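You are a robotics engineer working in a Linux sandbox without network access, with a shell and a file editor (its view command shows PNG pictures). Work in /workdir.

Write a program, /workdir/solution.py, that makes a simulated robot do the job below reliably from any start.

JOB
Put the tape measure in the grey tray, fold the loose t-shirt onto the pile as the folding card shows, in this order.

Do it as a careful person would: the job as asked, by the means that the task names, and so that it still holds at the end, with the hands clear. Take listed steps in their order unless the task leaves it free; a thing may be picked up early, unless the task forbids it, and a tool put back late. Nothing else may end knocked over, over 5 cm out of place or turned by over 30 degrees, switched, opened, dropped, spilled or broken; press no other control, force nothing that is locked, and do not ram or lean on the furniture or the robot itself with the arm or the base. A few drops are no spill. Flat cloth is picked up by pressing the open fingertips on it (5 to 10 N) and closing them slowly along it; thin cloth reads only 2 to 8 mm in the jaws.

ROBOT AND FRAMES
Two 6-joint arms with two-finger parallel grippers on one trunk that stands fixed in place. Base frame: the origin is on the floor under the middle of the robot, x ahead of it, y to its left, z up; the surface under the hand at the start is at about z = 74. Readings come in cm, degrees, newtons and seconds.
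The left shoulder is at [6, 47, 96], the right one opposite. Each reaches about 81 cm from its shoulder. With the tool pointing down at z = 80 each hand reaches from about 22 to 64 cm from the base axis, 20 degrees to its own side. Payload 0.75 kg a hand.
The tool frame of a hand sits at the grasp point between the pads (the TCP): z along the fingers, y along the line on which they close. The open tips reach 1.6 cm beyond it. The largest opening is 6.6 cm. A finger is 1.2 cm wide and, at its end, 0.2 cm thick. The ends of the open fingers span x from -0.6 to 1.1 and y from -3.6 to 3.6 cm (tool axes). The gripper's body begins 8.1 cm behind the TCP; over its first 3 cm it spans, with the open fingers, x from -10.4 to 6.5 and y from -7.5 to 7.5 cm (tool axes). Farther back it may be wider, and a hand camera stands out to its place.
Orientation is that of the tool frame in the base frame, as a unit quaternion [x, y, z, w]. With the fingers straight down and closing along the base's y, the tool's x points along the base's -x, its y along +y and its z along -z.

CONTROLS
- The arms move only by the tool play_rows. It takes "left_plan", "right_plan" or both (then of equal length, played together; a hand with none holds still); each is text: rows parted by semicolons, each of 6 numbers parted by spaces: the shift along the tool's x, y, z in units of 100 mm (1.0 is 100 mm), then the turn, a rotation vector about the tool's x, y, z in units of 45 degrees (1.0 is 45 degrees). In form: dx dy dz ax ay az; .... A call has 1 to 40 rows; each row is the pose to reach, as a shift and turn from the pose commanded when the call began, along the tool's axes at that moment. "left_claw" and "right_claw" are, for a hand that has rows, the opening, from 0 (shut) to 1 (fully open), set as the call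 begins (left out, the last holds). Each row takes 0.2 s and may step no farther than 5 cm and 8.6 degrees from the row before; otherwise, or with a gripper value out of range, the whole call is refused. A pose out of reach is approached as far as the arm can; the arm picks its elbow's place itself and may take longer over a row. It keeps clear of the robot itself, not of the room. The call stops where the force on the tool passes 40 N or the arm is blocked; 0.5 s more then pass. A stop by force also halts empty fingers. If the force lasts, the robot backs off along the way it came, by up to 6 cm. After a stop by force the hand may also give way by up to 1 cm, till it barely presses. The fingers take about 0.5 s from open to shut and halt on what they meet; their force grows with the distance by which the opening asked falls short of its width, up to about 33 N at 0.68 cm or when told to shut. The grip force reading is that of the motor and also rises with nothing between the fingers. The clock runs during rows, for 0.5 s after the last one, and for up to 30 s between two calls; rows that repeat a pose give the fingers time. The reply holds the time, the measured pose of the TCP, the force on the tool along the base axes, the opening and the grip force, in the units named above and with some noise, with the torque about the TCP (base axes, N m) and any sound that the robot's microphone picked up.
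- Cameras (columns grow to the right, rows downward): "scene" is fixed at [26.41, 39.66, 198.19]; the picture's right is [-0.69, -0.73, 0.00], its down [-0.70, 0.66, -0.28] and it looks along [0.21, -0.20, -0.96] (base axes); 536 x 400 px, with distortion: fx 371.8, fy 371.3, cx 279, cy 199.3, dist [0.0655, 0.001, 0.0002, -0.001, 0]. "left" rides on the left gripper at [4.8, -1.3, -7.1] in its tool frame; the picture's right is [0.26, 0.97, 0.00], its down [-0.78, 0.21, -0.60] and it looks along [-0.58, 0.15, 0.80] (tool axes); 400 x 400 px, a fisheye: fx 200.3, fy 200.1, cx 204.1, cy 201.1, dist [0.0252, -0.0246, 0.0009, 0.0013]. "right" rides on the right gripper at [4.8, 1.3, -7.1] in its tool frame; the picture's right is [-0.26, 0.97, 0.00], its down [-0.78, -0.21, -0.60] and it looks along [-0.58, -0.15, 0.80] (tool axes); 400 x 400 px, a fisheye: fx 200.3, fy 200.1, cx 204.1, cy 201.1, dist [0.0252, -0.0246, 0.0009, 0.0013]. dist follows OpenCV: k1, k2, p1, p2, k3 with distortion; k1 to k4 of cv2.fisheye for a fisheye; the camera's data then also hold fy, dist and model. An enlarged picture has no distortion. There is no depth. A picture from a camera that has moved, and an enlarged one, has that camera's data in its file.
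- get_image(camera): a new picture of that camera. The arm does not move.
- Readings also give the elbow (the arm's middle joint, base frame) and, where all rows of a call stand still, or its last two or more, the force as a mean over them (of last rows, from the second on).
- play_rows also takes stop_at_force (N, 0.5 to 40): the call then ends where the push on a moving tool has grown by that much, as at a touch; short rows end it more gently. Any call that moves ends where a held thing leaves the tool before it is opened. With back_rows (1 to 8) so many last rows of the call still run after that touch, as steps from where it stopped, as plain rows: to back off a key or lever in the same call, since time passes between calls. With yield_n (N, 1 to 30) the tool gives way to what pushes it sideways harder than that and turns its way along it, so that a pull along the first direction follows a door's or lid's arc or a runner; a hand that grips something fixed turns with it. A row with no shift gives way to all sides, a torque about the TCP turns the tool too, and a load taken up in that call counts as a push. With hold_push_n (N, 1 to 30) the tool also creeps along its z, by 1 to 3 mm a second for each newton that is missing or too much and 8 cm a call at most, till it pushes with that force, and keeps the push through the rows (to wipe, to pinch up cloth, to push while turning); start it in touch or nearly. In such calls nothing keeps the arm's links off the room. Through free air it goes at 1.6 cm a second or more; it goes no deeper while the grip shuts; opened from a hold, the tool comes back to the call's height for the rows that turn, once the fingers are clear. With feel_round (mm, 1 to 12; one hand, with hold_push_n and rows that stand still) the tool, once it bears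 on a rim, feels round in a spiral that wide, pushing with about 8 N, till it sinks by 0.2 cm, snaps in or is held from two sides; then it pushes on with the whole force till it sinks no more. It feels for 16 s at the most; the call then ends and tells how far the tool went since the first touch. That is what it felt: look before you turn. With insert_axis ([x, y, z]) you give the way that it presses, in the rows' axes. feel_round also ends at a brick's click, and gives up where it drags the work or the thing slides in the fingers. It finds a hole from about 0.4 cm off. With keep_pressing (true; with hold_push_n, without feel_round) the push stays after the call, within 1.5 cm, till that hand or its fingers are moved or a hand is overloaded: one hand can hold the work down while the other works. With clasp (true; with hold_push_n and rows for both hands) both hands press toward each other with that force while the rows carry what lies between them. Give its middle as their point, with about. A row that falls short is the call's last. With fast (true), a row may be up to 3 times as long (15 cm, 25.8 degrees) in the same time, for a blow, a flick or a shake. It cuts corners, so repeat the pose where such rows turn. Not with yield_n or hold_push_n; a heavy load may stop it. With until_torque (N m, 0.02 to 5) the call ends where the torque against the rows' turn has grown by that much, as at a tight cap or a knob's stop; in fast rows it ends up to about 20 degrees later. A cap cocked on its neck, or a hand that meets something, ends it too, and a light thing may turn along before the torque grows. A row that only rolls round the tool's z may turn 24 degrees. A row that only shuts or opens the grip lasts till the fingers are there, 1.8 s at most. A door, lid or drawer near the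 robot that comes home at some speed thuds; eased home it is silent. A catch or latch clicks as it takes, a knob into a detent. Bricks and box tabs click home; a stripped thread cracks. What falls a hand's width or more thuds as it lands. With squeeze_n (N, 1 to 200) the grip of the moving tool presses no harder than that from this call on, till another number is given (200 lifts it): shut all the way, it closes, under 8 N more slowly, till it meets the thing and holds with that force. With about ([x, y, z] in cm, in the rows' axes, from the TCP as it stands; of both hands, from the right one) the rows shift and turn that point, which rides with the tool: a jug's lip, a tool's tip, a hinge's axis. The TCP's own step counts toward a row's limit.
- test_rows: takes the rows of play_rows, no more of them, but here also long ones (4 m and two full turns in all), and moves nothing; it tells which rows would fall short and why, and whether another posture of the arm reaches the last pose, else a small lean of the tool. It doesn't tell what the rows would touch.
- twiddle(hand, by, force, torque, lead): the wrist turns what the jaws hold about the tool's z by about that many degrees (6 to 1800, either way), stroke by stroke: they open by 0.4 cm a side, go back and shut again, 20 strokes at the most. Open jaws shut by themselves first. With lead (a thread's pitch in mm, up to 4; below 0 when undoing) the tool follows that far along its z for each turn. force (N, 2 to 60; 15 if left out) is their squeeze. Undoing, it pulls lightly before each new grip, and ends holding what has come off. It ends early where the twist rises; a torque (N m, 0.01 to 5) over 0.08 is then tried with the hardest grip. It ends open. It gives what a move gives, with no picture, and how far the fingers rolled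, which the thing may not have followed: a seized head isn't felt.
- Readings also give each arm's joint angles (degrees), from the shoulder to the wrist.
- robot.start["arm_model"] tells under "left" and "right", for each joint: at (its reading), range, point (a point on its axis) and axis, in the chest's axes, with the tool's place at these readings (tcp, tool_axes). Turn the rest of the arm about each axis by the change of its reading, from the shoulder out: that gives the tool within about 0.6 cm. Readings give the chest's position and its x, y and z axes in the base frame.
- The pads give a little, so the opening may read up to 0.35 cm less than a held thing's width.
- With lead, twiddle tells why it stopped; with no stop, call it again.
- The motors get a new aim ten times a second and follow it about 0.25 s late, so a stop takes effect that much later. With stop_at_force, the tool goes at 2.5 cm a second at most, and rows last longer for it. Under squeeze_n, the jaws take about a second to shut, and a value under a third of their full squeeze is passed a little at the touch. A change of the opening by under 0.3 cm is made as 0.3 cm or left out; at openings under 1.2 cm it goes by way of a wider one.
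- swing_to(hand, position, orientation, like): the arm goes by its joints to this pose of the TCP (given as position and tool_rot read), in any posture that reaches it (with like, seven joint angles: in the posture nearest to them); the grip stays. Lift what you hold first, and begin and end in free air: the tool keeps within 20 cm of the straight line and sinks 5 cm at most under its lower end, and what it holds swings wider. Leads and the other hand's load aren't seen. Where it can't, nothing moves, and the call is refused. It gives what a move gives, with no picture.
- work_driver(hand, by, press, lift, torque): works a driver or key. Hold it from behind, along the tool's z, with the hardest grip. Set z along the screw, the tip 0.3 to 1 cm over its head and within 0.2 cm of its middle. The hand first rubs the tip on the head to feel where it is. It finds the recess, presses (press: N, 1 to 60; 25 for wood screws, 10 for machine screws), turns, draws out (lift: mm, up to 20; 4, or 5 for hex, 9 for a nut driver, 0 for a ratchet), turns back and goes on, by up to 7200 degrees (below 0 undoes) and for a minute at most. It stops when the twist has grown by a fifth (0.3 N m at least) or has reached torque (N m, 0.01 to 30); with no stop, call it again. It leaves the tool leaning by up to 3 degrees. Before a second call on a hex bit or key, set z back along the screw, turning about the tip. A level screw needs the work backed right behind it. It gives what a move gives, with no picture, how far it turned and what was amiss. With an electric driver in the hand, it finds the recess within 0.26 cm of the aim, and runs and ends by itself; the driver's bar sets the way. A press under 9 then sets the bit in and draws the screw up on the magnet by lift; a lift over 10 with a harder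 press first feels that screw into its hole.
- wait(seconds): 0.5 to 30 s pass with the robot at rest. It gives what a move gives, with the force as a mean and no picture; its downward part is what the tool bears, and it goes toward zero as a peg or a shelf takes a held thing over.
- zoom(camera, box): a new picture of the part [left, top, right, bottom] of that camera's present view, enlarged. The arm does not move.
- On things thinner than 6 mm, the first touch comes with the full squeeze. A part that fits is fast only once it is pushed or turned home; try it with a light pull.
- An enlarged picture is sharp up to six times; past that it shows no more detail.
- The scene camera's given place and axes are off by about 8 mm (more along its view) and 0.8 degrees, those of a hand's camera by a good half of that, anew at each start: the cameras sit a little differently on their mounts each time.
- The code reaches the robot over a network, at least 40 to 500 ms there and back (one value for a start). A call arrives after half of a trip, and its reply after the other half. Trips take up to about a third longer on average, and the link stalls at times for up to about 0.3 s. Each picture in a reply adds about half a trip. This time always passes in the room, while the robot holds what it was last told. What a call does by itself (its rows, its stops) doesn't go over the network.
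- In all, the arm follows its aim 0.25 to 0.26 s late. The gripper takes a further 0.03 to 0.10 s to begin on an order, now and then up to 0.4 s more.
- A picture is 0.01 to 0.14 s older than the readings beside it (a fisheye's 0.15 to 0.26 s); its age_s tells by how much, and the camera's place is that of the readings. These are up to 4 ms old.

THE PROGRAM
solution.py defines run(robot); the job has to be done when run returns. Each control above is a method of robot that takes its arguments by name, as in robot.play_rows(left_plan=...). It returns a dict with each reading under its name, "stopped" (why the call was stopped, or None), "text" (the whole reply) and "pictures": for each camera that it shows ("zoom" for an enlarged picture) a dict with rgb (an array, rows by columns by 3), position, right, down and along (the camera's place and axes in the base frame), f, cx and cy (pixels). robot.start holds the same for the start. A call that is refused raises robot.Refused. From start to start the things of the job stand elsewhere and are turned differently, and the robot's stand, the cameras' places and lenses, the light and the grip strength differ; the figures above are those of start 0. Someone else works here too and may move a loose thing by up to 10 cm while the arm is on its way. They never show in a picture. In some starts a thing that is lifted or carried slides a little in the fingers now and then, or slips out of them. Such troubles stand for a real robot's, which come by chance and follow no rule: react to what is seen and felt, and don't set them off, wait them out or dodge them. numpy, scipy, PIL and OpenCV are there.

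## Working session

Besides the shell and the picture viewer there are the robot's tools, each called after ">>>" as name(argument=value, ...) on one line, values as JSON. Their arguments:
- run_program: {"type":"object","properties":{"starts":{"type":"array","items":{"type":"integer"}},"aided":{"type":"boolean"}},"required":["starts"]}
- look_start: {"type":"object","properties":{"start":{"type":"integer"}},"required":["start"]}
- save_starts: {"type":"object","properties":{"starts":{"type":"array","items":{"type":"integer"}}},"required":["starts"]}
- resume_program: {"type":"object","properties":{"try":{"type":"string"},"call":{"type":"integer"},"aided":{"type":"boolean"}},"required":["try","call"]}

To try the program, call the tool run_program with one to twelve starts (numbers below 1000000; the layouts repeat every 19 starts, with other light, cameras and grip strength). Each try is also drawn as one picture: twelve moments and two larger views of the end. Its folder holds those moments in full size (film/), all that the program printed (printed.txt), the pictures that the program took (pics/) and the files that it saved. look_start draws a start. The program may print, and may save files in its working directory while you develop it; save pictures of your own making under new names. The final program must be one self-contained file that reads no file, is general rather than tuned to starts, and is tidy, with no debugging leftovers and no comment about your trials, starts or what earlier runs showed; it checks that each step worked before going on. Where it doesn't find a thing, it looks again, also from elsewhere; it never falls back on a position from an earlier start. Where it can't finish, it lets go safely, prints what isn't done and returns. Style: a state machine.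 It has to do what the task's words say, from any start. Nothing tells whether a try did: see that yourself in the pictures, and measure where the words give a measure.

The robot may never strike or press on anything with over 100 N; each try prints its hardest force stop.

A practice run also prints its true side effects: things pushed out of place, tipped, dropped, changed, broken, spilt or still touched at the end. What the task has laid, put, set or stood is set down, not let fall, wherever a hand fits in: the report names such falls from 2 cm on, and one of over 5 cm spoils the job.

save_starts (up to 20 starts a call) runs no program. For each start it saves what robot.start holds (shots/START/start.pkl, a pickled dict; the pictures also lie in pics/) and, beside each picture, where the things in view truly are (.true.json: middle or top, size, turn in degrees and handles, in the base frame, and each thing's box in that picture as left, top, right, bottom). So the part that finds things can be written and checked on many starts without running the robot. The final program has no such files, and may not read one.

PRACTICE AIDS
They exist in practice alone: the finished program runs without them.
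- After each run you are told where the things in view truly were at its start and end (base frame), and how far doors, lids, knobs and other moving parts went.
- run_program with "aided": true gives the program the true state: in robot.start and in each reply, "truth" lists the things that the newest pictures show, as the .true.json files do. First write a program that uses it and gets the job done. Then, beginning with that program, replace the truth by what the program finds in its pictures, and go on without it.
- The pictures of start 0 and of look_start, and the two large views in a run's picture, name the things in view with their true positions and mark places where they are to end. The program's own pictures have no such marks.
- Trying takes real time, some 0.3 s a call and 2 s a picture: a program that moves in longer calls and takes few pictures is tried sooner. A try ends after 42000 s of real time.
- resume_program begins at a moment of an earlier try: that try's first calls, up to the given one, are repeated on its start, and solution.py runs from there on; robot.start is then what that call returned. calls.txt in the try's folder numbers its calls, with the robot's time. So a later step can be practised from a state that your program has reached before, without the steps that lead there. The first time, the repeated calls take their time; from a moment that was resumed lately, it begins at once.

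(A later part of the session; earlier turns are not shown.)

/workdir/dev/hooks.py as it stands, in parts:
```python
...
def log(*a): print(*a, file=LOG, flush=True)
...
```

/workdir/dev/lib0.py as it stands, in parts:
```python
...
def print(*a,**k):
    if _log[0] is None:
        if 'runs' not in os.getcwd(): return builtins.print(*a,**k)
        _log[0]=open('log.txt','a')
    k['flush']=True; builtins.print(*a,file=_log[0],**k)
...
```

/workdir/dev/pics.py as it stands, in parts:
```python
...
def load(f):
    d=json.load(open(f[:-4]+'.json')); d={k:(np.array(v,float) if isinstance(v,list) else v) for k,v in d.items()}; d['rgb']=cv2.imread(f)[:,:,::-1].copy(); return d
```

>>> run_program(starts=[43,44,45,46,47,48,49,50,51,52,53,54], aided=true)

```text
start 43: the program ran to its end; ended at 274 s after 171 calls; force stops 0; side effects: none; picture: runs/022_start43/film.png
truly, at the start (base frame, cm): tape measure middle [37.9, -13.0, 74.9], turned -79.0 degrees; works tray top [48.1, -25.9, 74.4], turned -102.0 degrees; blue t-shirt middle [49.1, 9.0, 74.2], its own corners (two of the hem, then the upper outer ends) [[24.3, 23.2, 74.2], [27.8, -9.9, 74.2], [63.2, -14.9, 74.3], [57.9, 35.3, 74.3]], the middle of its top edge [69.3, 11.2, 74.2], 100% lying open; grey tray middle [48.1, -25.9, 75.0], turned -102.0 degrees
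truly, at the end (base frame, cm): tape measure middle [48.3, -26.2, 75.3], turned -41.0 degrees; works tray top [48.1, -25.9, 74.4], turned -102.0 degrees; blue t-shirt middle [40.8, 48.7, 79.6], its own corners (two of the hem, then the upper outer ends) [[48.2, 54.2, 78.3], [51.3, 47.2, 78.9], [44.2, 55.6, 79.5], [45.9, 44.2, 80.2]], the middle of its top edge [52.1, 51.0, 78.3], 24% lying open; folded blue t-shirt middle [42.9, 49.0, 77.1], turned -76.0 degrees; folded blue t-shirt middle [42.8, 49.4, 75.0], turned -76.0 degrees
Done.

start 44: the program ran to its end; ended at 262 s after 171 calls; force stops 0; side effects: none; picture: runs/022_start44/film.png
truly, at the start (base frame, cm): tape measure middle [33.6, -13.8, 74.9], turned -31.0 degrees; works tray top [41.9, -29.5, 74.4], turned -100.0 degrees; blue t-shirt middle [49.1, 9.1, 74.2], its own corners (two of the hem, then the upper outer ends) [[24.3, 23.2, 74.2], [27.8, -9.9, 74.2], [63.2, -14.8, 74.3], [57.9, 35.4, 74.3]], the middle of its top edge [69.3, 11.2, 74.2], 100% lying open; grey tray middle [41.9, -29.5, 75.0], turned -100.0 degrees
truly, at the end (base frame, cm): tape measure middle [42.1, -29.6, 75.3], turned 19.0 degrees; works tray top [41.9, -29.5, 74.4], turned -100.0 degrees; blue t-shirt middle [45.1, 48.3, 79.4], its own corners (two of the hem, then the upper outer ends) [[46.7, 60.9, 74.2], [53.1, 45.6, 79.0], [48.1, 53.4, 78.7], [52.7, 44.8, 80.3]], the middle of its top edge [56.8, 52.7, 78.3], 29% lying open; folded blue t-shirt middle [47.7, 49.0, 77.1], turned -68.0 degrees; folded blue t-shirt middle [47.4, 48.7, 75.0], turned -69.0 degrees; grey tray middle [41.9, -29.5, 75.0], turned -100.0 degrees
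Done.

start 45: the program ran to its end; ended at 256 s after 172 calls; force stops 1, the hardest at 40 N; side effects: none; picture: runs/022_start45/film.png
truly, at the start (base frame, cm): tape measure middle [34.0, -14.2, 74.9], turned -69.0 degrees; works tray top [36.0, -26.8, 74.4], turned -112.0 degrees; blue t-shirt middle [49.1, 9.0, 74.2], its own corners (two of the hem, then the upper outer ends) [[24.3, 23.2, 74.2], [27.8, -9.9, 74.2], [63.2, -14.9, 74.3], [57.9, 35.3, 74.3]], the middle of its top edge [69.3, 11.2, 74.2], 100% lying open; grey tray middle [36.0, -26.8, 75.0], turned -112.0 degrees
truly, at the end (base frame, cm): tape measure middle [36.3, -27.1, 75.3], turned -11.0 degrees; works tray top [36.0, -26.8, 74.4], turned -112.0 degrees; blue t-shirt middle [39.3, 45.0, 79.6], its own corners (two of the hem, then the upper outer ends) [[48.8, 52.6, 78.3], [45.7, 37.2, 79.0], [43.9, 49.1, 78.8], [45.2, 38.0, 80.1]], the middle of its top edge [51.2, 41.9, 78.3], 28% lying open; folded blue t-shirt middle [42.2, 44.6, 77.1], turned -98.0 degrees; folded blue t-shirt middle [42.1, 43.7, 75.0], turned -98.0 degrees; grey tray middle [36.0, -26.8, 75.0], turned -112.0 degrees
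Done.

start 46: the program ran to its end; ended at 282 s after 179 calls; force stops 0; side effects: none; picture: runs/022_start46/film.png
truly, at the start (base frame, cm): tape measure middle [37.8, -13.7, 74.9], turned -42.0 degrees; works tray top [38.1, -28.0, 74.4], turned -111.0 degrees; blue t-shirt middle [49.1, 9.1, 74.2], its own corners (two of the hem, then the upper outer ends) [[24.3, 23.2, 74.2], [27.8, -9.9, 74.2], [63.2, -14.8, 74.3], [57.9, 35.4, 74.3]], the middle of its top edge [69.3, 11.2, 74.2], 100% lying open; grey tray middle [38.1, -28.0, 75.0], turned -111.0 degrees
truly, at the end (base frame, cm): tape measure middle [38.0, -28.4, 75.3], turned 25.0 degrees; works tray top [38.1, -28.0, 74.4], turned -111.0 degrees; blue t-shirt middle [37.6, 46.3, 79.6], its own corners (two of the hem, then the upper outer ends) [[45.4, 50.5, 78.4], [43.3, 37.0, 78.8], [42.3, 52.9, 79.5], [44.6, 41.2, 79.9]], the middle of its top edge [49.9, 46.1, 78.3], 27% lying open; folded blue t-shirt middle [40.0, 46.4, 77.1], turned -86.0 degrees; grey tray middle [38.1, -28.0, 75.0], turned -111.0 degrees; folded blue t-shirt middle [40.5, 46.4, 75.0], turned -86.0 degrees
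Done.

start 47: the program ran to its end; ended at 270 s after 171 calls; force stops 0; side effects: none; picture: runs/022_start47/film.png
truly, at the start (base frame, cm): tape measure middle [38.1, -13.7, 74.9], turned -45.0 degrees; works tray top [36.2, -27.4, 74.4], turned -67.0 degrees; blue t-shirt middle [49.1, 9.0, 74.2], its own corners (two of the hem, then the upper outer ends) [[24.3, 23.2, 74.2], [27.8, -9.9, 74.2], [63.2, -14.9, 74.3], [57.9, 35.3, 74.3]], the middle of its top edge [69.3, 11.2, 74.2], 100% lying open; grey tray middle [36.2, -27.4, 75.0], turned -67.0 degrees; folded blue t-shirt middle [41.4, 46.1, 77.1], turned -89.0 degrees; folded blue t-shirt middle [41.2, 46.4, 75.0], turned -91.0 degrees
truly, at the end (base frame, cm): tape measure middle [36.3, -27.5, 75.3], turned -105.0 degrees; works tray top [36.2, -27.4, 74.4], turned -67.0 degrees; blue t-shirt middle [40.4, 46.2, 79.4], its own corners (two of the hem, then the upper outer ends) [[49.1, 55.5, 78.1], [48.7, 40.5, 78.6], [44.2, 52.3, 79.8], [46.0, 40.1, 79.7]], the middle of its top edge [52.4, 46.0, 78.3], 28% lying open; folded blue t-shirt middle [42.9, 45.6, 77.1], turned -88.0 degrees; grey tray middle [36.2, -27.4, 75.0], turned -67.0 degrees
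Done.

start 48: the program ran to its end; ended at 278 s after 179 calls; force stops 1, the hardest at 40 N; side effects: none; picture: runs/022_start48/film.png
truly, at the start (base frame, cm): tape measure middle [37.9, -15.7, 74.9], turned -52.0 degrees; works tray top [39.1, -27.3, 74.4], turned -106.0 degrees; blue t-shirt middle [49.1, 9.1, 74.2], its own corners (two of the hem, then the upper outer ends) [[24.3, 23.2, 74.2], [27.8, -9.9, 74.2], [63.2, -14.8, 74.3], [57.9, 35.4, 74.3]], the middle of its top edge [69.3, 11.2, 74.2], 100% lying open; grey tray middle [39.1, -27.3, 75.0], turned -106.0 degrees
truly, at the end (base frame, cm): tape measure middle [38.9, -27.7, 75.3], turned 15.0 degrees; works tray top [39.1, -27.3, 74.4], turned -106.0 degrees; blue t-shirt middle [36.8, 47.2, 79.5], its own corners (two of the hem, then the upper outer ends) [[46.7, 54.4, 78.3], [42.3, 38.7, 79.0], [41.0, 51.2, 78.6], [43.5, 41.2, 79.7]], the middle of its top edge [48.5, 44.4, 78.3], 29% lying open; folded blue t-shirt middle [39.5, 46.7, 77.1], turned -100.0 degrees; folded blue t-shirt middle [39.6, 45.6, 75.0], turned -99.0 degrees; grey tray middle [39.1, -27.3, 75.0], turned -106.0 degrees
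Done.

start 49: the program ran to its end; ended at 169 s after 95 calls; force stops 0; side effects: none; picture: runs/022_start49/film.png
truly, at the start (base frame, cm): tape measure middle [32.3, -16.9, 74.9], turned -70.0 degrees; works tray top [33.7, -28.7, 74.4], turned -78.0 degrees; blue t-shirt middle [49.1, 9.0, 74.2], its own corners (two of the hem, then the upper outer ends) [[24.3, 23.2, 74.2], [27.8, -9.9, 74.2], [63.2, -14.9, 74.3], [57.9, 35.3, 74.3]], the middle of its top edge [69.3, 11.2, 74.2], 100% lying open; grey tray middle [33.7, -28.7, 75.0], turned -78.0 degrees
truly, at the end (base frame, cm): tape measure middle [33.8, -28.9, 75.3], turned -155.0 degrees; works tray top [33.7, -28.7, 74.4], turned -78.0 degrees; blue t-shirt middle [33.5, 0.4, 75.5], its own corners (two of the hem, then the upper outer ends) [[24.7, 5.5, 75.3], [24.9, -2.9, 75.4], [34.6, 7.1, 76.1], [28.8, -4.8, 75.5]], the middle of its top edge [21.9, 0.3, 74.2], 24% lying open; folded blue t-shirt middle [42.1, 49.2, 77.1], turned -84.0 degrees; folded blue t-shirt middle [42.2, 49.9, 75.0], turned -87.0 degrees
Stopped in inspect_shirt: the shirt, lying as it should, was not found
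Not done: the t-shirt does not lie neatly folded on the pile

start 50: the program ran to its end; ended at 279 s after 171 calls; force stops 0; side effects: none; picture: runs/022_start50/film.png
truly, at the start (base frame, cm): tape measure middle [34.1, -13.6, 74.9], turned -41.0 degrees; works tray top [44.3, -25.5, 74.4], turned -70.0 degrees; blue t-shirt middle [49.1, 9.0, 74.2], its own corners (two of the hem, then the upper outer ends) [[24.3, 23.2, 74.2], [27.8, -9.9, 74.2], [63.2, -14.9, 74.3], [57.9, 35.3, 74.3]], the middle of its top edge [69.3, 11.2, 74.2], 100% lying open; grey tray middle [44.3, -25.5, 75.0], turned -70.0 degrees
truly, at the end (base frame, cm): tape measure middle [44.3, -25.8, 75.3], turned 29.0 degrees; works tray top [44.3, -25.5, 74.4], turned -70.0 degrees; blue t-shirt middle [43.6, 48.3, 79.6], its own corners (two of the hem, then the upper outer ends) [[54.2, 51.0, 78.7], [48.9, 39.1, 78.3], [47.8, 50.7, 79.7], [47.8, 41.5, 80.1]], the middle of its top edge [54.6, 45.0, 78.3], 28% lying open; grey tray middle [44.3, -25.5, 75.0], turned -70.0 degrees
Done.

start 51: the program ran to its end; ended at 246 s after 166 calls; force stops 0; side effects: works pile was pushed out of place; picture: runs/022_start51/film.png
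truly, at the start (base frame, cm): tape measure middle [28.7, -18.5, 74.9], turned -78.0 degrees; works tray top [48.2, -28.9, 74.4], turned -59.0 degrees; blue t-shirt middle [49.1, 9.0, 74.2], its own corners (two of the hem, then the upper outer ends) [[24.3, 23.2, 74.2], [27.8, -9.9, 74.2], [63.2, -14.9, 74.3], [57.9, 35.3, 74.3]], the middle of its top edge [69.3, 11.2, 74.2], 100% lying open; grey tray middle [48.2, -28.9, 75.0], turned -59.0 degrees
truly, at the end (base frame, cm): tape measure middle [48.3, -29.2, 75.3], turned -17.0 degrees; works tray top [48.2, -28.9, 74.4], turned -59.0 degrees; blue t-shirt middle [40.7, 16.4, 79.4], its own corners (two of the hem, then the upper outer ends) [[50.8, 20.5, 79.5], [47.3, 7.2, 78.7], [47.7, 21.0, 79.9], [43.9, 8.4, 80.3]], the middle of its top edge [51.1, 11.6, 78.3], 26% lying open; folded blue t-shirt middle [43.6, 16.2, 77.1], turned -106.0 degrees; folded blue t-shirt middle [43.4, 16.6, 75.0], turned -109.0 degrees
Stopped in return_pile: the pile was not found
Not done: the pile is not back in its place

start 52: the program ran to its end; ended at 298 s after 180 calls; force stops 2, the hardest at 40 N; side effects: none; picture: runs/022_start52/film.png
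truly, at the start (base frame, cm): tape measure middle [30.6, -15.7, 74.9], turned -79.0 degrees; works tray top [43.6, -26.7, 74.4], turned -72.0 degrees; blue t-shirt middle [49.1, 9.0, 74.2], its own corners (two of the hem, then the upper outer ends) [[24.3, 23.2, 74.2], [27.8, -9.9, 74.2], [63.2, -14.9, 74.3], [57.9, 35.3, 74.3]], the middle of its top edge [69.3, 11.2, 74.2], 100% lying open; grey tray middle [43.6, -26.7, 75.0], turned -72.0 degrees
truly, at the end (base frame, cm): tape measure middle [43.7, -26.7, 75.3], turned -20.0 degrees; works tray top [43.6, -26.7, 74.4], turned -72.0 degrees; blue t-shirt middle [38.5, 47.1, 79.6], its own corners (two of the hem, then the upper outer ends) [[49.3, 50.9, 78.9], [46.4, 39.3, 78.9], [42.8, 50.3, 78.7], [41.9, 40.2, 81.0]], the middle of its top edge [49.4, 44.4, 78.3], 25% lying open; folded blue t-shirt middle [41.6, 46.9, 77.1], turned -99.0 degrees; grey tray middle [43.6, -26.7, 75.0], turned -72.0 degrees; folded blue t-shirt middle [41.6, 45.9, 75.0], turned -99.0 degrees
Done.

start 53: the program ran to its end; ended at 353 s after 197 calls; force stops 0; side effects: none; picture: runs/022_start53/film.png
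truly, at the start (base frame, cm): tape measure middle [29.8, -14.2, 74.9], turned -65.0 degrees; works tray top [42.2, -30.0, 74.4], turned -126.0 degrees; blue t-shirt middle [49.1, 9.1, 74.2], its own corners (two of the hem, then the upper outer ends) [[24.3, 23.2, 74.2], [27.8, -9.9, 74.2], [63.2, -14.8, 74.3], [57.9, 35.4, 74.3]], the middle of its top edge [69.3, 11.2, 74.2], 100% lying open; grey tray middle [42.2, -30.0, 75.0], turned -126.0 degrees
truly, at the end (base frame, cm): tape measure middle [42.3, -30.1, 75.3], turned -47.0 degrees; works tray top [42.2, -30.0, 74.4], turned -126.0 degrees; blue t-shirt middle [47.1, 46.2, 79.5], its own corners (two of the hem, then the upper outer ends) [[53.6, 55.0, 78.3], [54.4, 42.7, 78.7], [50.3, 53.6, 79.0], [53.7, 40.7, 79.7]], the middle of its top edge [59.3, 48.7, 78.3], 27% lying open; folded blue t-shirt middle [49.5, 46.9, 77.1], turned -81.0 degrees; folded blue t-shirt middle [49.4, 47.5, 75.0], turned -81.0 degrees
Done.

start 54: the program ran to its end; ended at 262 s after 172 calls; force stops 1, the hardest at 40 N; side effects: none; picture: runs/022_start54/film.png
truly, at the start (base frame, cm): tape measure middle [34.4, -13.9, 74.9], turned -44.0 degrees; works tray top [33.7, -26.7, 74.4], turned -79.0 degrees; blue t-shirt middle [49.1, 9.1, 74.2], its own corners (two of the hem, then the upper outer ends) [[24.3, 23.2, 74.2], [27.8, -9.9, 74.2], [63.2, -14.8, 74.3], [57.9, 35.4, 74.3]], the middle of its top edge [69.3, 11.2, 74.2], 100% lying open; grey tray middle [33.7, -26.7, 75.0], turned -79.0 degrees; folded blue t-shirt middle [46.3, 49.5, 77.1], turned -72.0 degrees
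truly, at the end (base frame, cm): tape measure middle [33.1, -26.6, 75.3], turned -121.0 degrees; works tray top [33.7, -26.7, 74.4], turned -79.0 degrees; blue t-shirt middle [44.7, 48.1, 79.6], its own corners (two of the hem, then the upper outer ends) [[51.1, 56.8, 78.3], [53.3, 46.3, 79.4], [46.6, 53.0, 78.7], [51.9, 42.5, 80.1]], the middle of its top edge [56.4, 49.6, 78.3], 27% lying open; folded blue t-shirt middle [47.0, 49.4, 77.1], turned -71.0 degrees; folded blue t-shirt middle [46.7, 49.5, 75.0], turned -72.0 degrees
Done.
```

```bash
cd /workdir && cat > dev/sum.sh <<'E'
#!/bin/bash
for d in runs/$1_start*; do echo -n "${d##*start}: "; grep -E "shoulders|beyond|GIVE|passed its limit|views|== (spread|fold_near|fold_hem|lift|swing|shift|fetch|return)" $d/log.txt | sed -E 's/== ([a-z]{2})[a-z]*_([a-z]).*/\1\2/; s/.*(#[0-9]+).*\((l|r)[a-z]* hand.*limit.*/STOP\1\2/; s/views (.).*top_z=([0-9.]+).*/\1=\2/; s/shoulders/sh/' | tr '\n' ' ' | sed 's/  */ /g'; echo; done
E
chmod +x dev/sum.sh; dev/sum.sh 022; python3 dev/final.py 022; ls runs/022_start49/v* runs/022_start51/v* | grep png | tail -22 | tr '\n' ' '
```

```text
43: spf fon sws foh shp fep fep lip sh [7.9 8.4] beyond [ 1.3 -0.6] rep a=82.3 b=82.1 rep 
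44: spf fon sws foh shp fep fep lip sh [9.3 9.3] beyond [1.6 1.1] rep a=82.0 b=82.0 rep 
45: spf fon sws foh shp fep STOP#97l fep lip sh [8.6 8.3] beyond [2.2 0.2] rep a=82.1 b=81.9 rep 
46: spf fon sws foh shp fep fep lip sh [9. 8.3] beyond [0.9 0.8] rep a=82.0 b=81.8 rep rep 
47: spf fon sws foh shp fep fep lip sh [9.4 7.6] beyond [1.4 0.8] rep a=81.8 b=81.8 rep 
48: spf STOP#44r fon sws foh shp fep fep lip sh [9.7 9.5] beyond [1.9 0.3] rep a=82.0 b=81.8 rep rep 
49: spf fon sws foh GIVE UP the shirt, lying as it should, was not found 
50: spf fon sws foh shp fep fep lip sh [9.5 7.9] beyond [1.7 0.4] rep a=82.0 b=81.9 rep 
51: spf fon sws foh shp fep fep lip sh [8.1 9.7] beyond [1.2 1.1] rep a=82.0 b=81.8 GIVE UP the pile was not found 
52: spf fon sws foh shp fep STOP#97l STOP#99l fep fep lip sh [7.8 8.1] beyond [1.5 0. ] rep a=82.9 b=82.1 rep 
53: spf spf fon sws foh shp fep fep lip sh [7.3 8.4] beyond [1.6 0.5] rep a=82.0 b=82.1 rep 
54: spf STOP#44r fon sws foh shp fep fep lip sh [ 8.7 10.2] beyond [0.9 0.8] rep a=82.1 b=82.0 rep 
runs/022_start49/v03_spread_face_down.png runs/022_start49/v04_fold_near_side.png runs/022_start49/v05_swing_strip.png runs/022_start49/v06_fold_hem.png runs/022_start49/v07_fold_hem.png runs/022_start49/v08_fold_hem.png runs/022_start49/v09_fold_hem.png runs/022_start49/v10_fold_hem.png runs/022_start49/v11_fold_hem.png runs/022_start51/v01_calibrate.png runs/022_start51/v02_spread_face_down.png runs/022_start51/v03_spread_face_down.png runs/022_start51/v04_fold_near_side.png runs/022_start51/v05_swing_strip.png runs/022_start51/v06_fold_hem.png runs/022_start51/v07_shift_packet.png runs/022_start51/v08_fetch_pile.png runs/022_start51/v09_fetch_pile.png runs/022_start51/v10_lift_packet.png runs/022_start51/v14_return_pile.png runs/022_start51/v15_return_pile.png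 runs/022_start51/v16_return_pile.png 
```

View /tmp/m.png

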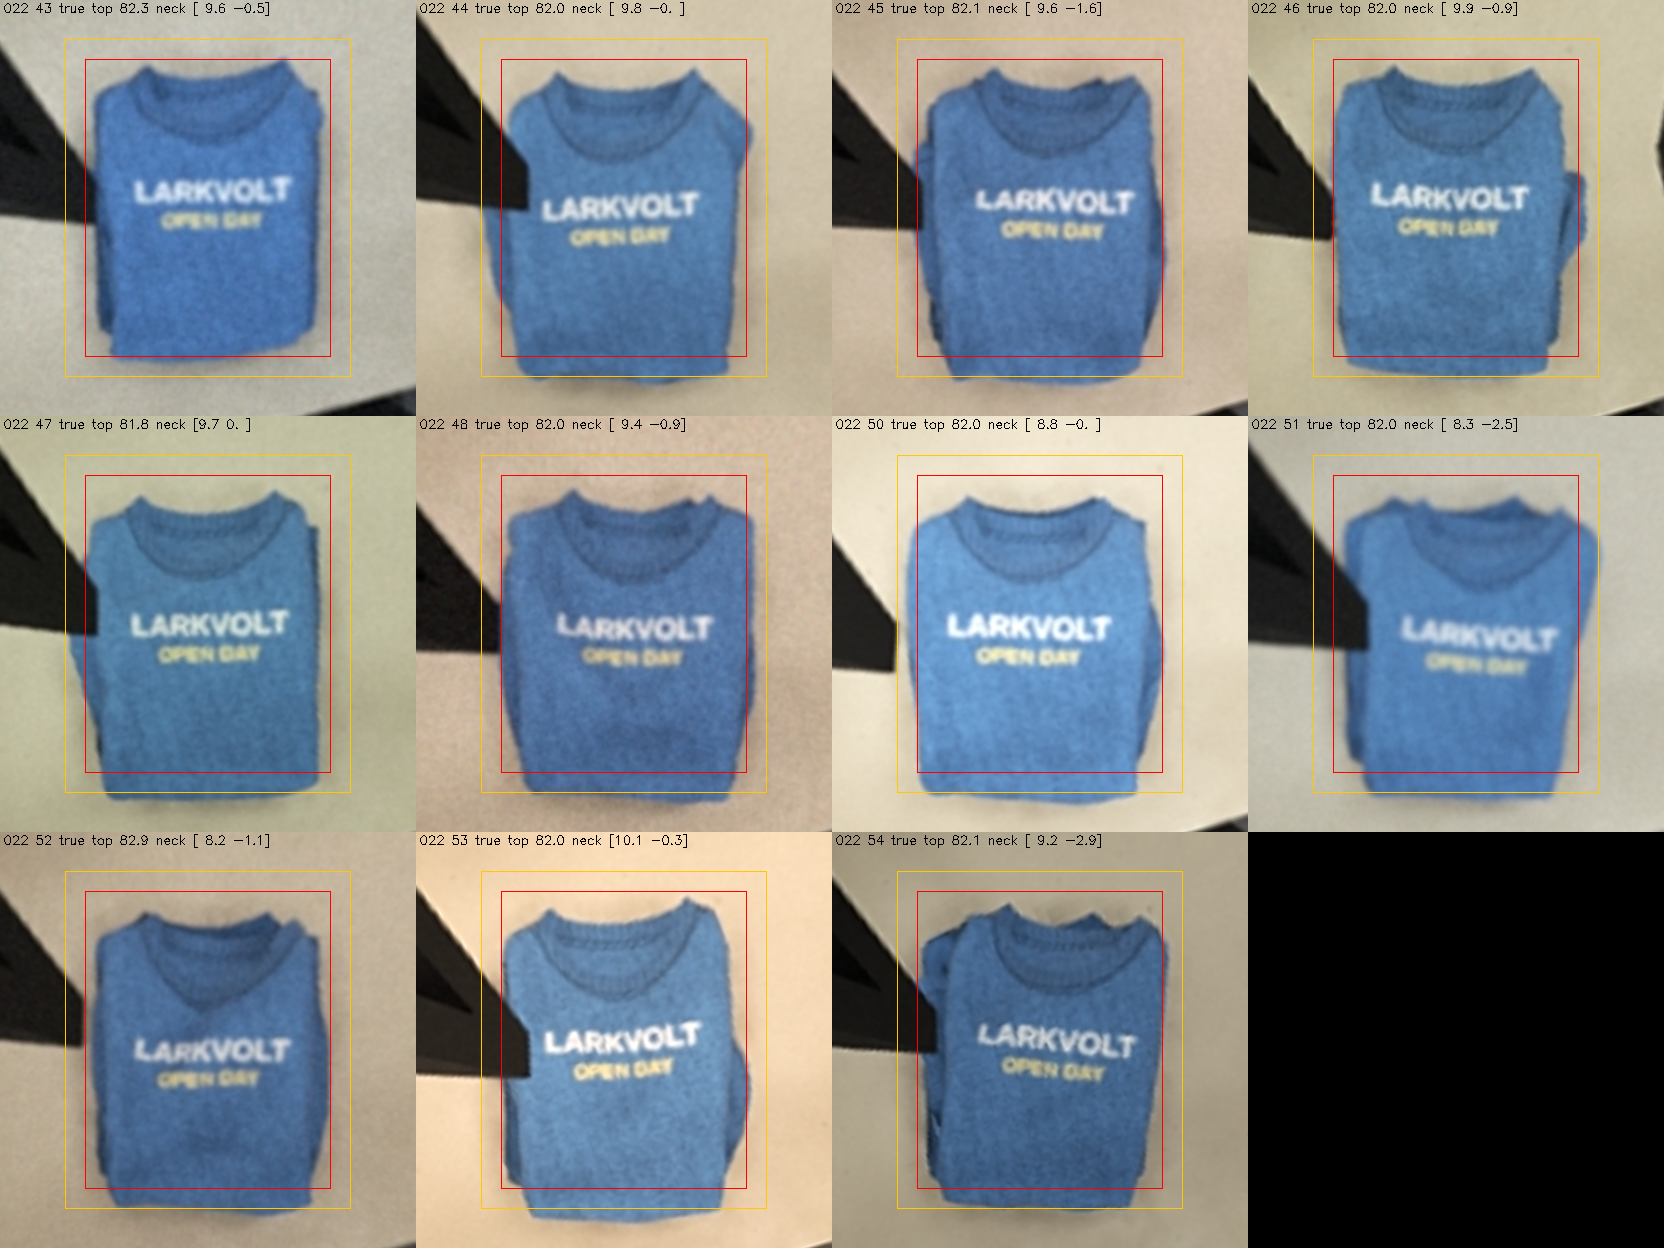

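```bash
cd /workdir && cat > dev/hems.py <<'E'
import pickle,glob,numpy as np,sys,re
np.set_printoptions(precision=1,suppress=True,linewidth=220,sign=' ')
def T(d,n): return [t for t in d['truth'] or [] if t['name']==n]
for run in sys.argv[1:]:
 for D in sorted(glob.glob(f'/workdir/runs/{run}_start*')):
  log=open(D+'/log.txt').read(); out=[D[-2:]]
  seen=re.findall(r'seen \[(.*?)\] (\S+) \[(.*?)\]',log)
  strips=[s for s in seen if len(s[2].split())==3]; out.append('w%s'%strips[-1][2].split()[0].ljust(4))
  for tag in ('swing_strip','shift_packet'):
    fs=sorted(glob.glob(D+f'/v*_{tag}.pkl'))
    t=fs and T(pickle.load(open(fs[-1],'rb')),'blue t-shirt')
    if not t: out.append('-'); continue
    s=strips[-1] if tag=='swing_strip' else seen[-1]
    o=np.array(s[0].split(),float)[:2]; h=np.radians(float(s[1])); A=np.array([[np.cos(h),np.sin(h)],[-np.sin(h),np.cos(h)]])
    C=np.array(t[0]['corners']); L=(C[:2,:2]-o)@A.T
    out.append(tag[:2]+' '+' '.join('(%4.1f %4.1f %3.1f)'%(*l,z-74) for l,z in zip(L,C[:2,2])))
  fs=glob.glob(D+'/v99*.pkl')
  if fs:
    d=pickle.load(open(fs[0],'rb')); t=T(d,'blue t-shirt')[0]; p=T(d,'folded blue t-shirt')[0]; h=np.radians(p['yaw']+90); A=np.array([[np.cos(h),np.sin(h)],[-np.sin(h),np.cos(h)]])
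    C=np.array(t['corners']); L=(C[:,:2]-p['centre'][:2])@A.T
    out.append('end '+' '.join('(%4.1f %5.1f %4.1f)'%(*l,z-78.2) for l,z in zip(L[:2],C[:,2])))
  out.append('lays %d'%log.count('shoulders'))
  print(*out)
E
python3 dev/hems.py 021 022; C=6 python3 dev/top.py 022 fold_hem 18 48 -15 15 76.5 10
```

```text
31 w14.6 sw (43.5  7.1 -0.3) (-0.0  8.0 1.0) sh (-9.7  8.4 2.3) (-10.1 -6.6 1.2) lays 0
32 w13.5 sw (43.7  6.1 0.1) ( 0.2  7.0 0.2) sh (12.4  6.3 0.6) (-9.0  7.5 0.6) end ( 9.9  -7.8  2.5) ( 8.1   9.9  0.2) lays 3
33 w13.1 sw (-0.3  7.1 1.0) (-0.9 -5.7 0.2) sh ( 8.8  9.0 0.8) (-10.5  7.3 1.6) end ( 9.2  -9.5  0.9) ( 7.9  10.8  0.8) lays 2
34 w13.4 sw (43.2  7.1 0.4) (-0.2  7.0 1.4) sh (11.2  8.1 0.2) (-10.1  7.5 1.9) end (11.2  -5.1  1.5) ( 7.7   8.1  0.5) lays 1
35 w14.3 sw (40.2  9.3 1.5) (-0.5  7.5 0.4) sh ( 8.2 10.9 1.2) (-9.6  9.1 1.6) end (11.4  -7.1  0.5) ( 8.5  10.1  0.6) lays 3
36 w13.7 sw (40.1  8.6 2.1) (-0.1  6.0 0.2) sh ( 8.5  9.0 1.1) (-8.6  7.5 2.4) end ( 8.3  -8.5  0.8) ( 7.4   9.5  0.2) lays 1
37 w13.7 sw (41.2  9.2 1.0) ( 0.5  7.2 0.9) sh (-9.8  7.8 1.5) (-9.6 -7.2 1.5) end ( 7.9 -10.3  1.3) ( 9.0   9.4  1.1) lays 2
38 w13.1 sw (40.3  9.1 0.9) ( 0.5  6.5 1.1) sh (-9.1  7.3 1.8) (-9.7 -8.6 0.9) end ( 7.1  -9.7  0.6) ( 7.9   8.5  0.6) lays 1
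39 w13.5 sw (41.9  7.3 0.5) (-0.2  6.6 0.7) sh (10.7  6.4 3.2) (-10.3  6.4 1.9) end ( 8.5  -7.8  1.4) ( 9.2   7.4  0.3) lays 1
40 w14.3 sw (41.5  8.0 0.4) (-0.7  7.3 0.3) sh ( 9.5  7.7 0.3) (-11.0  7.9 1.3) end ( 9.6  -7.7  0.5) ( 8.4   9.3  0.7) lays 1
41 w13.5 sw ( 0.1  7.1 1.3) (-0.0 -6.4 0.2) sh (-9.8  7.9 1.8) (-10.2 -7.4 1.1) end (10.1  -7.3  1.9) ( 9.0   8.6  0.4) lays 1
42 w12.5 sw ( 0.3  6.8 1.2) (-0.9 -4.6 0.4) sh (-9.8  7.6 1.8) (-10.3 -6.9 1.9) end ( 7.0  -8.8  0.6) ( 8.7   7.2  0.1) lays 1
43 w13.6 sw (43.9  6.3 0.2) ( 0.2  6.4 1.3) sh (11.2  7.4 0.2) (-10.1  7.0 0.8) end (11.1  -5.9  0.5) ( 8.0   7.7  1.4) lays 1
44 w13.5 sw (-0.4  6.6 1.1) (-0.7 -6.9 0.8) sh ( 6.4 10.7 1.0) (-10.4  8.0 2.6) end (11.5  -5.1  0.7) ( 9.1   7.9  0.7) lays 1
45 w13.8 sw (-0.3  7.1 0.3) (-0.1 -6.9 1.0) sh (12.1  6.2 0.5) (-10.5  7.1 0.9) end (10.8  -7.2 -0.2) ( 8.7   8.2  0.1) lays 1
46 w14.3 sw (-0.3  7.3 0.2) ( 0.2 -5.7 1.9) sh (-9.5  6.8 2.2) (-9.5 -7.9 1.3) end (11.3  -6.2 -0.1) ( 9.3   8.0  1.2) lays 1
47 w13.9 sw (-0.5  7.8 1.2) (-0.9 -5.8 0.2) sh (-10.9  8.0 1.7) (-10.4 -8.0 1.8) end (10.3  -6.9  0.6) ( 8.9   9.0  0.7) lays 1
48 w13.  sw (-0.0  6.9 1.0) (-0.9 -5.9 0.3) sh (-10.6  6.5 0.8) (-10.2 -8.5 1.7) end ( 8.5  -9.5  0.6) ( 8.8   8.9  1.2) lays 1
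49 w13.7 sw (-0.1  6.5 1.3) ( 0.7 -6.9 0.2) - lays 0
50 w13.1 sw (40.3  9.1 0.1) (-0.5  7.5 1.0) sh (-10.4  7.8 1.0) (-10.0 -8.3 2.1) end ( 9.1  -7.1  0.7) ( 7.9   9.2  1.2) lays 1
51 w13.4 sw (-0.0  6.7 1.0) ( 0.2 -7.0 0.4) sh (10.3  7.0 0.6) (-9.7  6.5 0.9) end ( 7.2 -10.4  1.0) ( 8.5   6.5  1.1) lays 1
52 w14.  sw (43.4  5.3 0.3) (-0.1  7.4 0.2) sh (-10.7  6.9 0.7) (-10.8 -8.3 1.2) end ( 9.5  -6.4  1.2) ( 8.2   7.6  1.5) lays 1
53 w13.3 sw (-0.2  7.3 0.8) (-0.6 -5.6 0.3) sh ( 9.5  8.4 0.9) (-10.6  8.1 1.3) end (12.1  -5.4  0.1) ( 8.7   8.5  0.2) lays 1
54 w13.  sw (-0.4  7.4 0.8) (-0.9 -5.3 1.0) sh ( 8.8  8.4 1.0) (-10.4  7.3 1.2) end (10.3  -8.0  0.2) (10.0   5.0  1.4) lays 1
```

View /tmp/m.png

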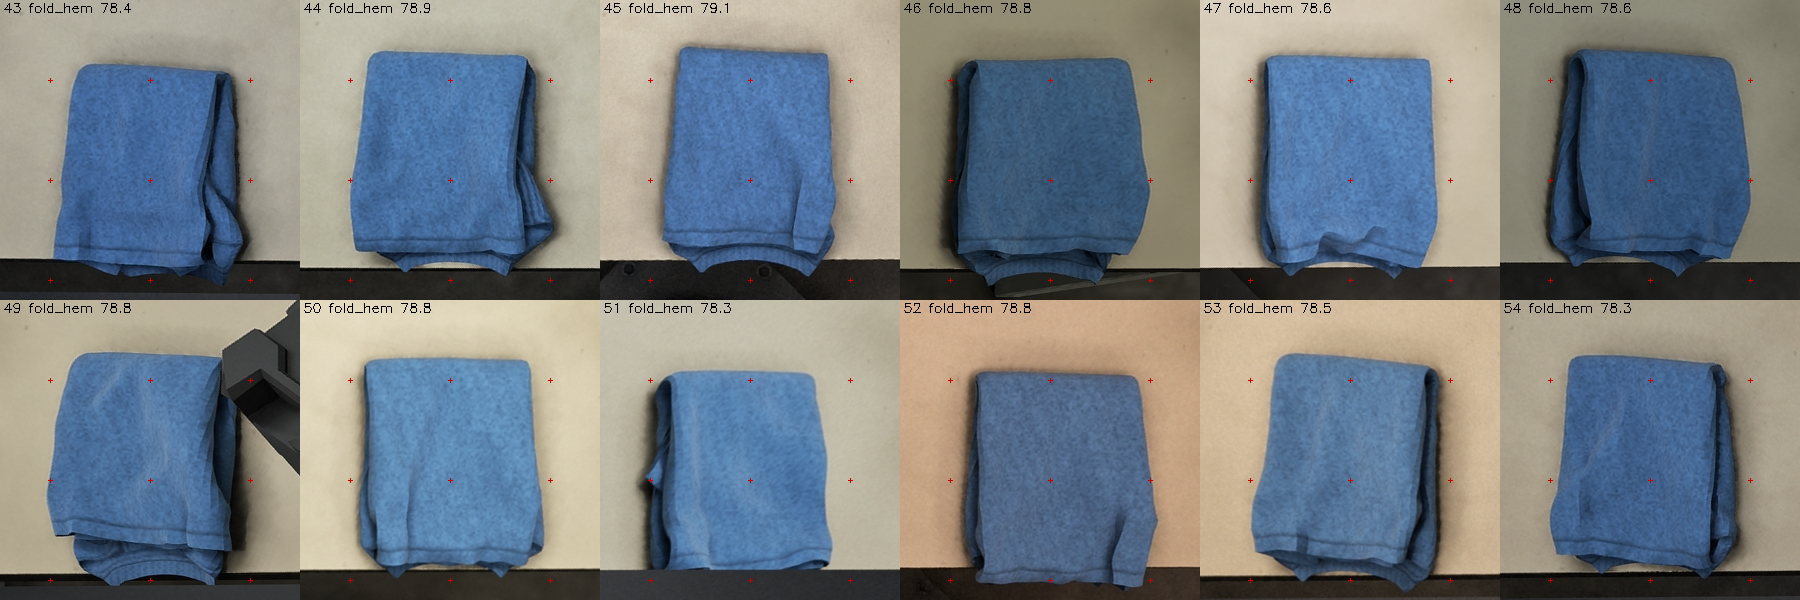

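```bash
cd /workdir && python3 - <<'E'
import pickle
d=pickle.load(open('runs/022_start44/v99_stacked.pkl','rb'))
print([t for t in d['truth'] if t['name']=='blue t-shirt'])
E
cat dev/corners.py | cut -c1-220
```

```text
[{'name': 'blue t-shirt', 'centre': [41.4, 17.5, 79.5], 'corners': [[53.8, 8.9, 78.9], [54.7, 22.1, 78.9], [33.7, 26.5, 78.7], [30.7, 12.2, 80.9]], 'top_z': 82.0, 'own_corners': [[49.9, 28.4, 74.2], [46.3, 10.6, 79.2], [46.8, 19.9, 78.7], [45.6, 10.2, 81.0]], 'lies_open': 0.28, 'neck': [53.4, 14.2, 78.3]}]
import sys,glob,pickle,re
exec(open('/workdir/src/a_base.py').read())
np.set_printoptions(precision=1,suppress=True,linewidth=200)
for r in sys.argv[1:]:
  for d in sorted(glob.glob(f'runs/{r}_*')):
    src=open(d+'/solution.py').read(); n=int(d.split('start')[1]); V=None
    m=re.search(r'\nV = (\{.*?\})\nclass',src,re.S)
    if m: V=eval(m[1],dict(P='P',Q='Q')).get(n)
    out=[]
    def corners(T,F): 
        S=[t for t in T if t['name']=='blue t-shirt'][0]; return ' '.join(str(F.local(c)) for c in S['own_corners'][:2])
    def pile(T):
        P=sorted([t for t in T if t['name']=='folded blue t-shirt'],key=lambda t:-t['centre'][2]); return P and Frame(P[0]['centre'],P[0]['yaw']+90)
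    for f in sorted(glob.glob(d+'/v*_fold_hem.pkl'))[:1] if r=='019' else sorted(glob.glob(d+'/v*_swing_strip.pkl'))[-1:]:
        S=[t for t in pickle.load(open(f,'rb'))['truth'] if t['name']=='blue t-shirt'][0]; c=np.array(S['own_corners']); out.append(f'strip gap {c[1,1]-c[0,1]:.1f}')
    for f in sorted(glob.glob(d+'/v*_shift_packet.pkl'))[-1:]:
        S=[t for t in pickle.load(open(f,'rb'))['truth'] if t['name']=='blue t-shirt'][0]; c=np.array(S['own_corners']); out.append(f'packet {c[:2,1]-S["neck"][1]}')
    for f in sorted(glob.glob(d+'/h_laid1.pkl')):
        D=pickle.load(open(f,'rb')); T=D['left']['truth']+D['right']['truth']; out.append('first '+corners(T,pile(T)))
    for f in glob.glob(d+'/v99_stacked.pkl'):
        T=pickle.load(open(f,'rb'))['truth']
        if pile(T): out.append('end '+corners(T,pile(T)))
    print(r,n,str(V).replace(' ',''),' | '.join(out))
```

```bash
cd /workdir && cat > dev/hems.py <<'E'
"""the shirt's own hem corners (t) and cuff tops (t) through the stages, in the frame of the collar (t>0: robot's left)"""
import pickle,glob,numpy as np,sys,re
def T(d,n): return [t for t in d['truth'] or [] if t['name']==n]
def ax(h): h=np.radians(h); return np.array([[np.cos(h),np.sin(h)],[-np.sin(h),np.cos(h)]])
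for run in sys.argv[1:]:
 for D in sorted(glob.glob(f'/workdir/runs/{run}_start*')):
  log=open(D+'/log.txt').read(); out=[D[-2:]]
  seen=re.findall(r'seen \[(.*?)\] (\S+) \[(.*?)\]',log)
  strips=[s for s in seen if len(s[2].split())==3]; out.append('w%s'%strips[-1][2].split()[0].ljust(4))
  for tag in ('swing_strip','shift_packet'):
    fs=sorted(glob.glob(D+f'/v*_{tag}.pkl'))
    t=fs and T(pickle.load(open(fs[-1],'rb')),'blue t-shirt')
    if not t: out.append('-'); continue
    s=strips[-1] if tag=='swing_strip' else seen[-1]
    C=np.array(t[0]['own_corners']); L=(C[:2,:2]-np.array(s[0].split(),float)[:2])@ax(float(s[1])).T
    out.append(tag[:2]+' '+' '.join('(%4.1f %4.1f)'%(l[0],-l[1]) for l in L))
  for f in sorted(glob.glob(D+'/h*_lay_packet_right.pkl'))[:1]+glob.glob(D+'/v99*.pkl'):
    d=pickle.load(open(f,'rb')); t=T(d,'blue t-shirt')[0]; p=T(d,'folded blue t-shirt')[0]
    C=np.array(t['own_corners']); L=(C[:,:2]-p['centre'][:2])@ax(p['yaw']+90).T
    out.append('| '+' '.join('(%4.1f %5.1f %4.1f)'%(*l,z-78.2) for l,z in zip(L[:2],C[:,2])))
  out.append('lays %d'%log.count('shoulders'))
  print(*out)
E
python3 dev/hems.py 021 022
```

```text
31 w14.6 sw ( 0.2 -1.8) ( 1.2  0.2) sh ( 8.4  2.5) ( 5.6 -4.6) lays 0
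32 w13.5 sw ( 1.8 -2.9) ( 1.7  0.5) sh ( 8.4  2.6) ( 7.3 -5.0) | ( 7.0   1.8  0.4) ( 4.2  -8.8  1.4) | ( 6.8   4.9  1.6) ( 6.4  -6.7  0.1) lays 3
33 w13.1 sw ( 0.6 -2.9) ( 1.8  0.4) sh ( 7.0  1.6) ( 6.7 -3.6) | ( 6.1   8.0  0.8) ( 1.9  -5.3  1.2) | ( 8.5   9.0  0.6) ( 5.5  -7.6  1.2) lays 2
34 w13.4 sw ( 0.3 -0.5) ( 1.1  0.4) sh ( 8.9  1.0) ( 6.5 -6.3) | ( 5.7   6.2  0.1) ( 5.1  -3.7  1.0) | ( 5.7   6.1  0.1) ( 5.3  -3.8  0.9) lays 1
35 w14.3 sw ( 0.3 -1.1) ( 1.0 -0.8) sh ( 8.2  2.6) ( 6.3 -5.9) | ( 6.6   6.0  0.8) ( 3.9  -4.5  1.2) | ( 6.1   8.3  1.0) ( 3.3  -6.5  1.1) lays 3
36 w13.7 sw ( 1.3 -2.2) ( 2.5  0.5) sh ( 9.4  4.0) ( 7.2 -4.3) | ( 6.0   5.2  0.5) ( 4.9  -8.5  1.9) | ( 6.0   5.2  0.4) ( 5.1  -8.6  1.9) lays 1
37 w13.7 sw ( 0.6 -1.3) ( 2.2 -0.8) sh ( 8.9  2.3) ( 8.0 -5.9) | ( 6.2   9.6 -0.1) ( 5.8  -6.5  1.6) | ( 4.0   8.8  2.5) ( 6.3  -8.0  0.8) lays 2
38 w13.1 sw ( 1.0 -1.1) ( 2.6  0.7) sh ( 8.7  2.6) ( 6.5 -6.1) | ( 5.6   5.6  0.6) ( 4.0  -6.9  1.3) | ( 5.7   5.7  0.6) ( 3.6  -7.1  1.2) lays 1
39 w13.5 sw ( 0.3 -0.9) ( 1.4  1.0) sh ( 9.3  2.4) ( 7.2 -4.8) | ( 7.1   5.7  0.5) ( 7.5  -3.5  1.3) | ( 7.2   5.7  0.5) ( 7.6  -3.6  1.1) lays 1
40 w14.3 sw ( 0.4 -1.5) ( 0.1 -1.4) sh ( 8.5  3.4) ( 7.6 -5.2) | ( 5.8   7.9  0.3) ( 6.8  -5.7  1.0) | ( 5.9   7.9  0.3) ( 6.7  -5.9  0.9) lays 1
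41 w13.5 sw ( 1.1 -2.4) ( 1.4 -0.4) sh ( 7.0  3.1) ( 7.7 -4.3) | ( 5.3   6.6  0.9) ( 7.6  -6.0  0.8) | ( 5.5   6.4  0.7) ( 7.7  -6.0  0.8) lays 1
42 w12.5 sw ( 1.2 -3.6) ( 2.2  0.8) sh ( 8.7  2.5) ( 6.6 -5.7) | ( 3.0   3.2  0.7) ( 4.9  -4.6  0.4) | ( 3.0   3.2  0.7) ( 5.0  -4.5  0.4) lays 1
43 w13.6 sw ( 0.6 -0.4) ( 1.6  1.3) sh (11.1  2.8) ( 8.1 -5.6) | ( 6.5   3.4  0.1) ( 7.5  -4.2  0.9) | ( 6.7   3.3  0.1) ( 7.6  -4.3  0.8) lays 1
44 w13.5 sw (-0.5 -0.8) ( 1.3  0.6) sh ( 8.2  3.0) ( 6.1 -5.7) | ( 3.0  12.9 -4.0) ( 3.8  -5.2  1.0) | ( 3.0  12.9 -4.0) ( 3.8  -5.2  1.0) lays 1
45 w13.8 sw ( 0.5 -0.7) ( 1.8  0.5) sh ( 7.8  2.3) ( 4.5 -3.7) | ( 5.6   8.7  0.4) ( 5.1  -6.6  1.0) | ( 5.6   8.6  0.3) ( 4.8  -6.7  1.0) lays 1
46 w14.3 sw ( 0.5 -1.4) ( 0.4  0.1) sh ( 9.8  4.3) ( 6.8 -3.4) | ( 5.6   3.8  0.2) ( 3.2  -9.4  1.0) | ( 5.7   3.6  0.2) ( 3.0  -9.4  0.7) lays 1
47 w13.9 sw ( 0.6 -1.5) ( 0.1 -0.6) sh ( 7.7  3.9) ( 7.0 -4.6) | ( 6.5   9.5  0.1) ( 5.7  -4.9  0.7) | ( 6.5   9.5  0.1) ( 5.7  -5.0  0.6) lays 1
48 w13.  sw ( 0.1 -2.4) ( 1.7  0.9) sh ( 8.6  2.8) ( 5.6 -3.1) | ( 6.1   8.5  0.1) ( 4.5  -7.1  1.0) | ( 6.1   8.5  0.1) ( 4.5  -7.2  0.9) lays 1
49 w13.7 sw ( 1.2 -2.2) ( 0.6  0.7) - lays 0
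50 w13.1 sw ( 0.8 -2.9) ( 0.9 -0.9) sh ( 7.2  0.6) ( 7.6 -5.3) | ( 7.0   6.0  0.8) ( 4.9  -6.8  0.6) | ( 7.2   6.0  0.5) ( 4.9  -7.0  0.5) lays 1
51 w13.4 sw ( 0.1 -1.1) ( 0.6  1.7) sh (11.5  3.0) (10.0 -3.5) | ( 5.7   6.1  1.4) ( 6.0  -7.5  1.0) | ( 5.8   6.0  1.4) ( 6.1  -7.7  0.9) lays 1
52 w14.  sw ( 0.4 -1.4) ( 0.7 -0.3) sh ( 8.7  3.5) ( 8.2 -3.3) | ( 6.8   5.1  0.8) ( 5.8  -6.9  1.2) | ( 6.7   5.2  0.8) ( 5.9  -6.8  1.1) lays 1
53 w13.3 sw (-0.1 -0.6) ( 1.6  0.6) sh ( 9.2  2.7) ( 5.8 -4.8) | ( 5.6   7.0  0.3) ( 4.2  -5.2  0.7) | ( 5.7   7.0  0.2) ( 4.1  -5.2  0.7) lays 1
54 w13.  sw ( 0.8 -3.7) ( 1.3  0.3) sh ( 6.3  1.8) ( 6.9 -6.3) | ( 5.9   5.4  0.1) ( 5.2  -4.7  1.8) | ( 6.0   5.5  0.1) ( 5.3  -4.8  1.7) lays 1
```

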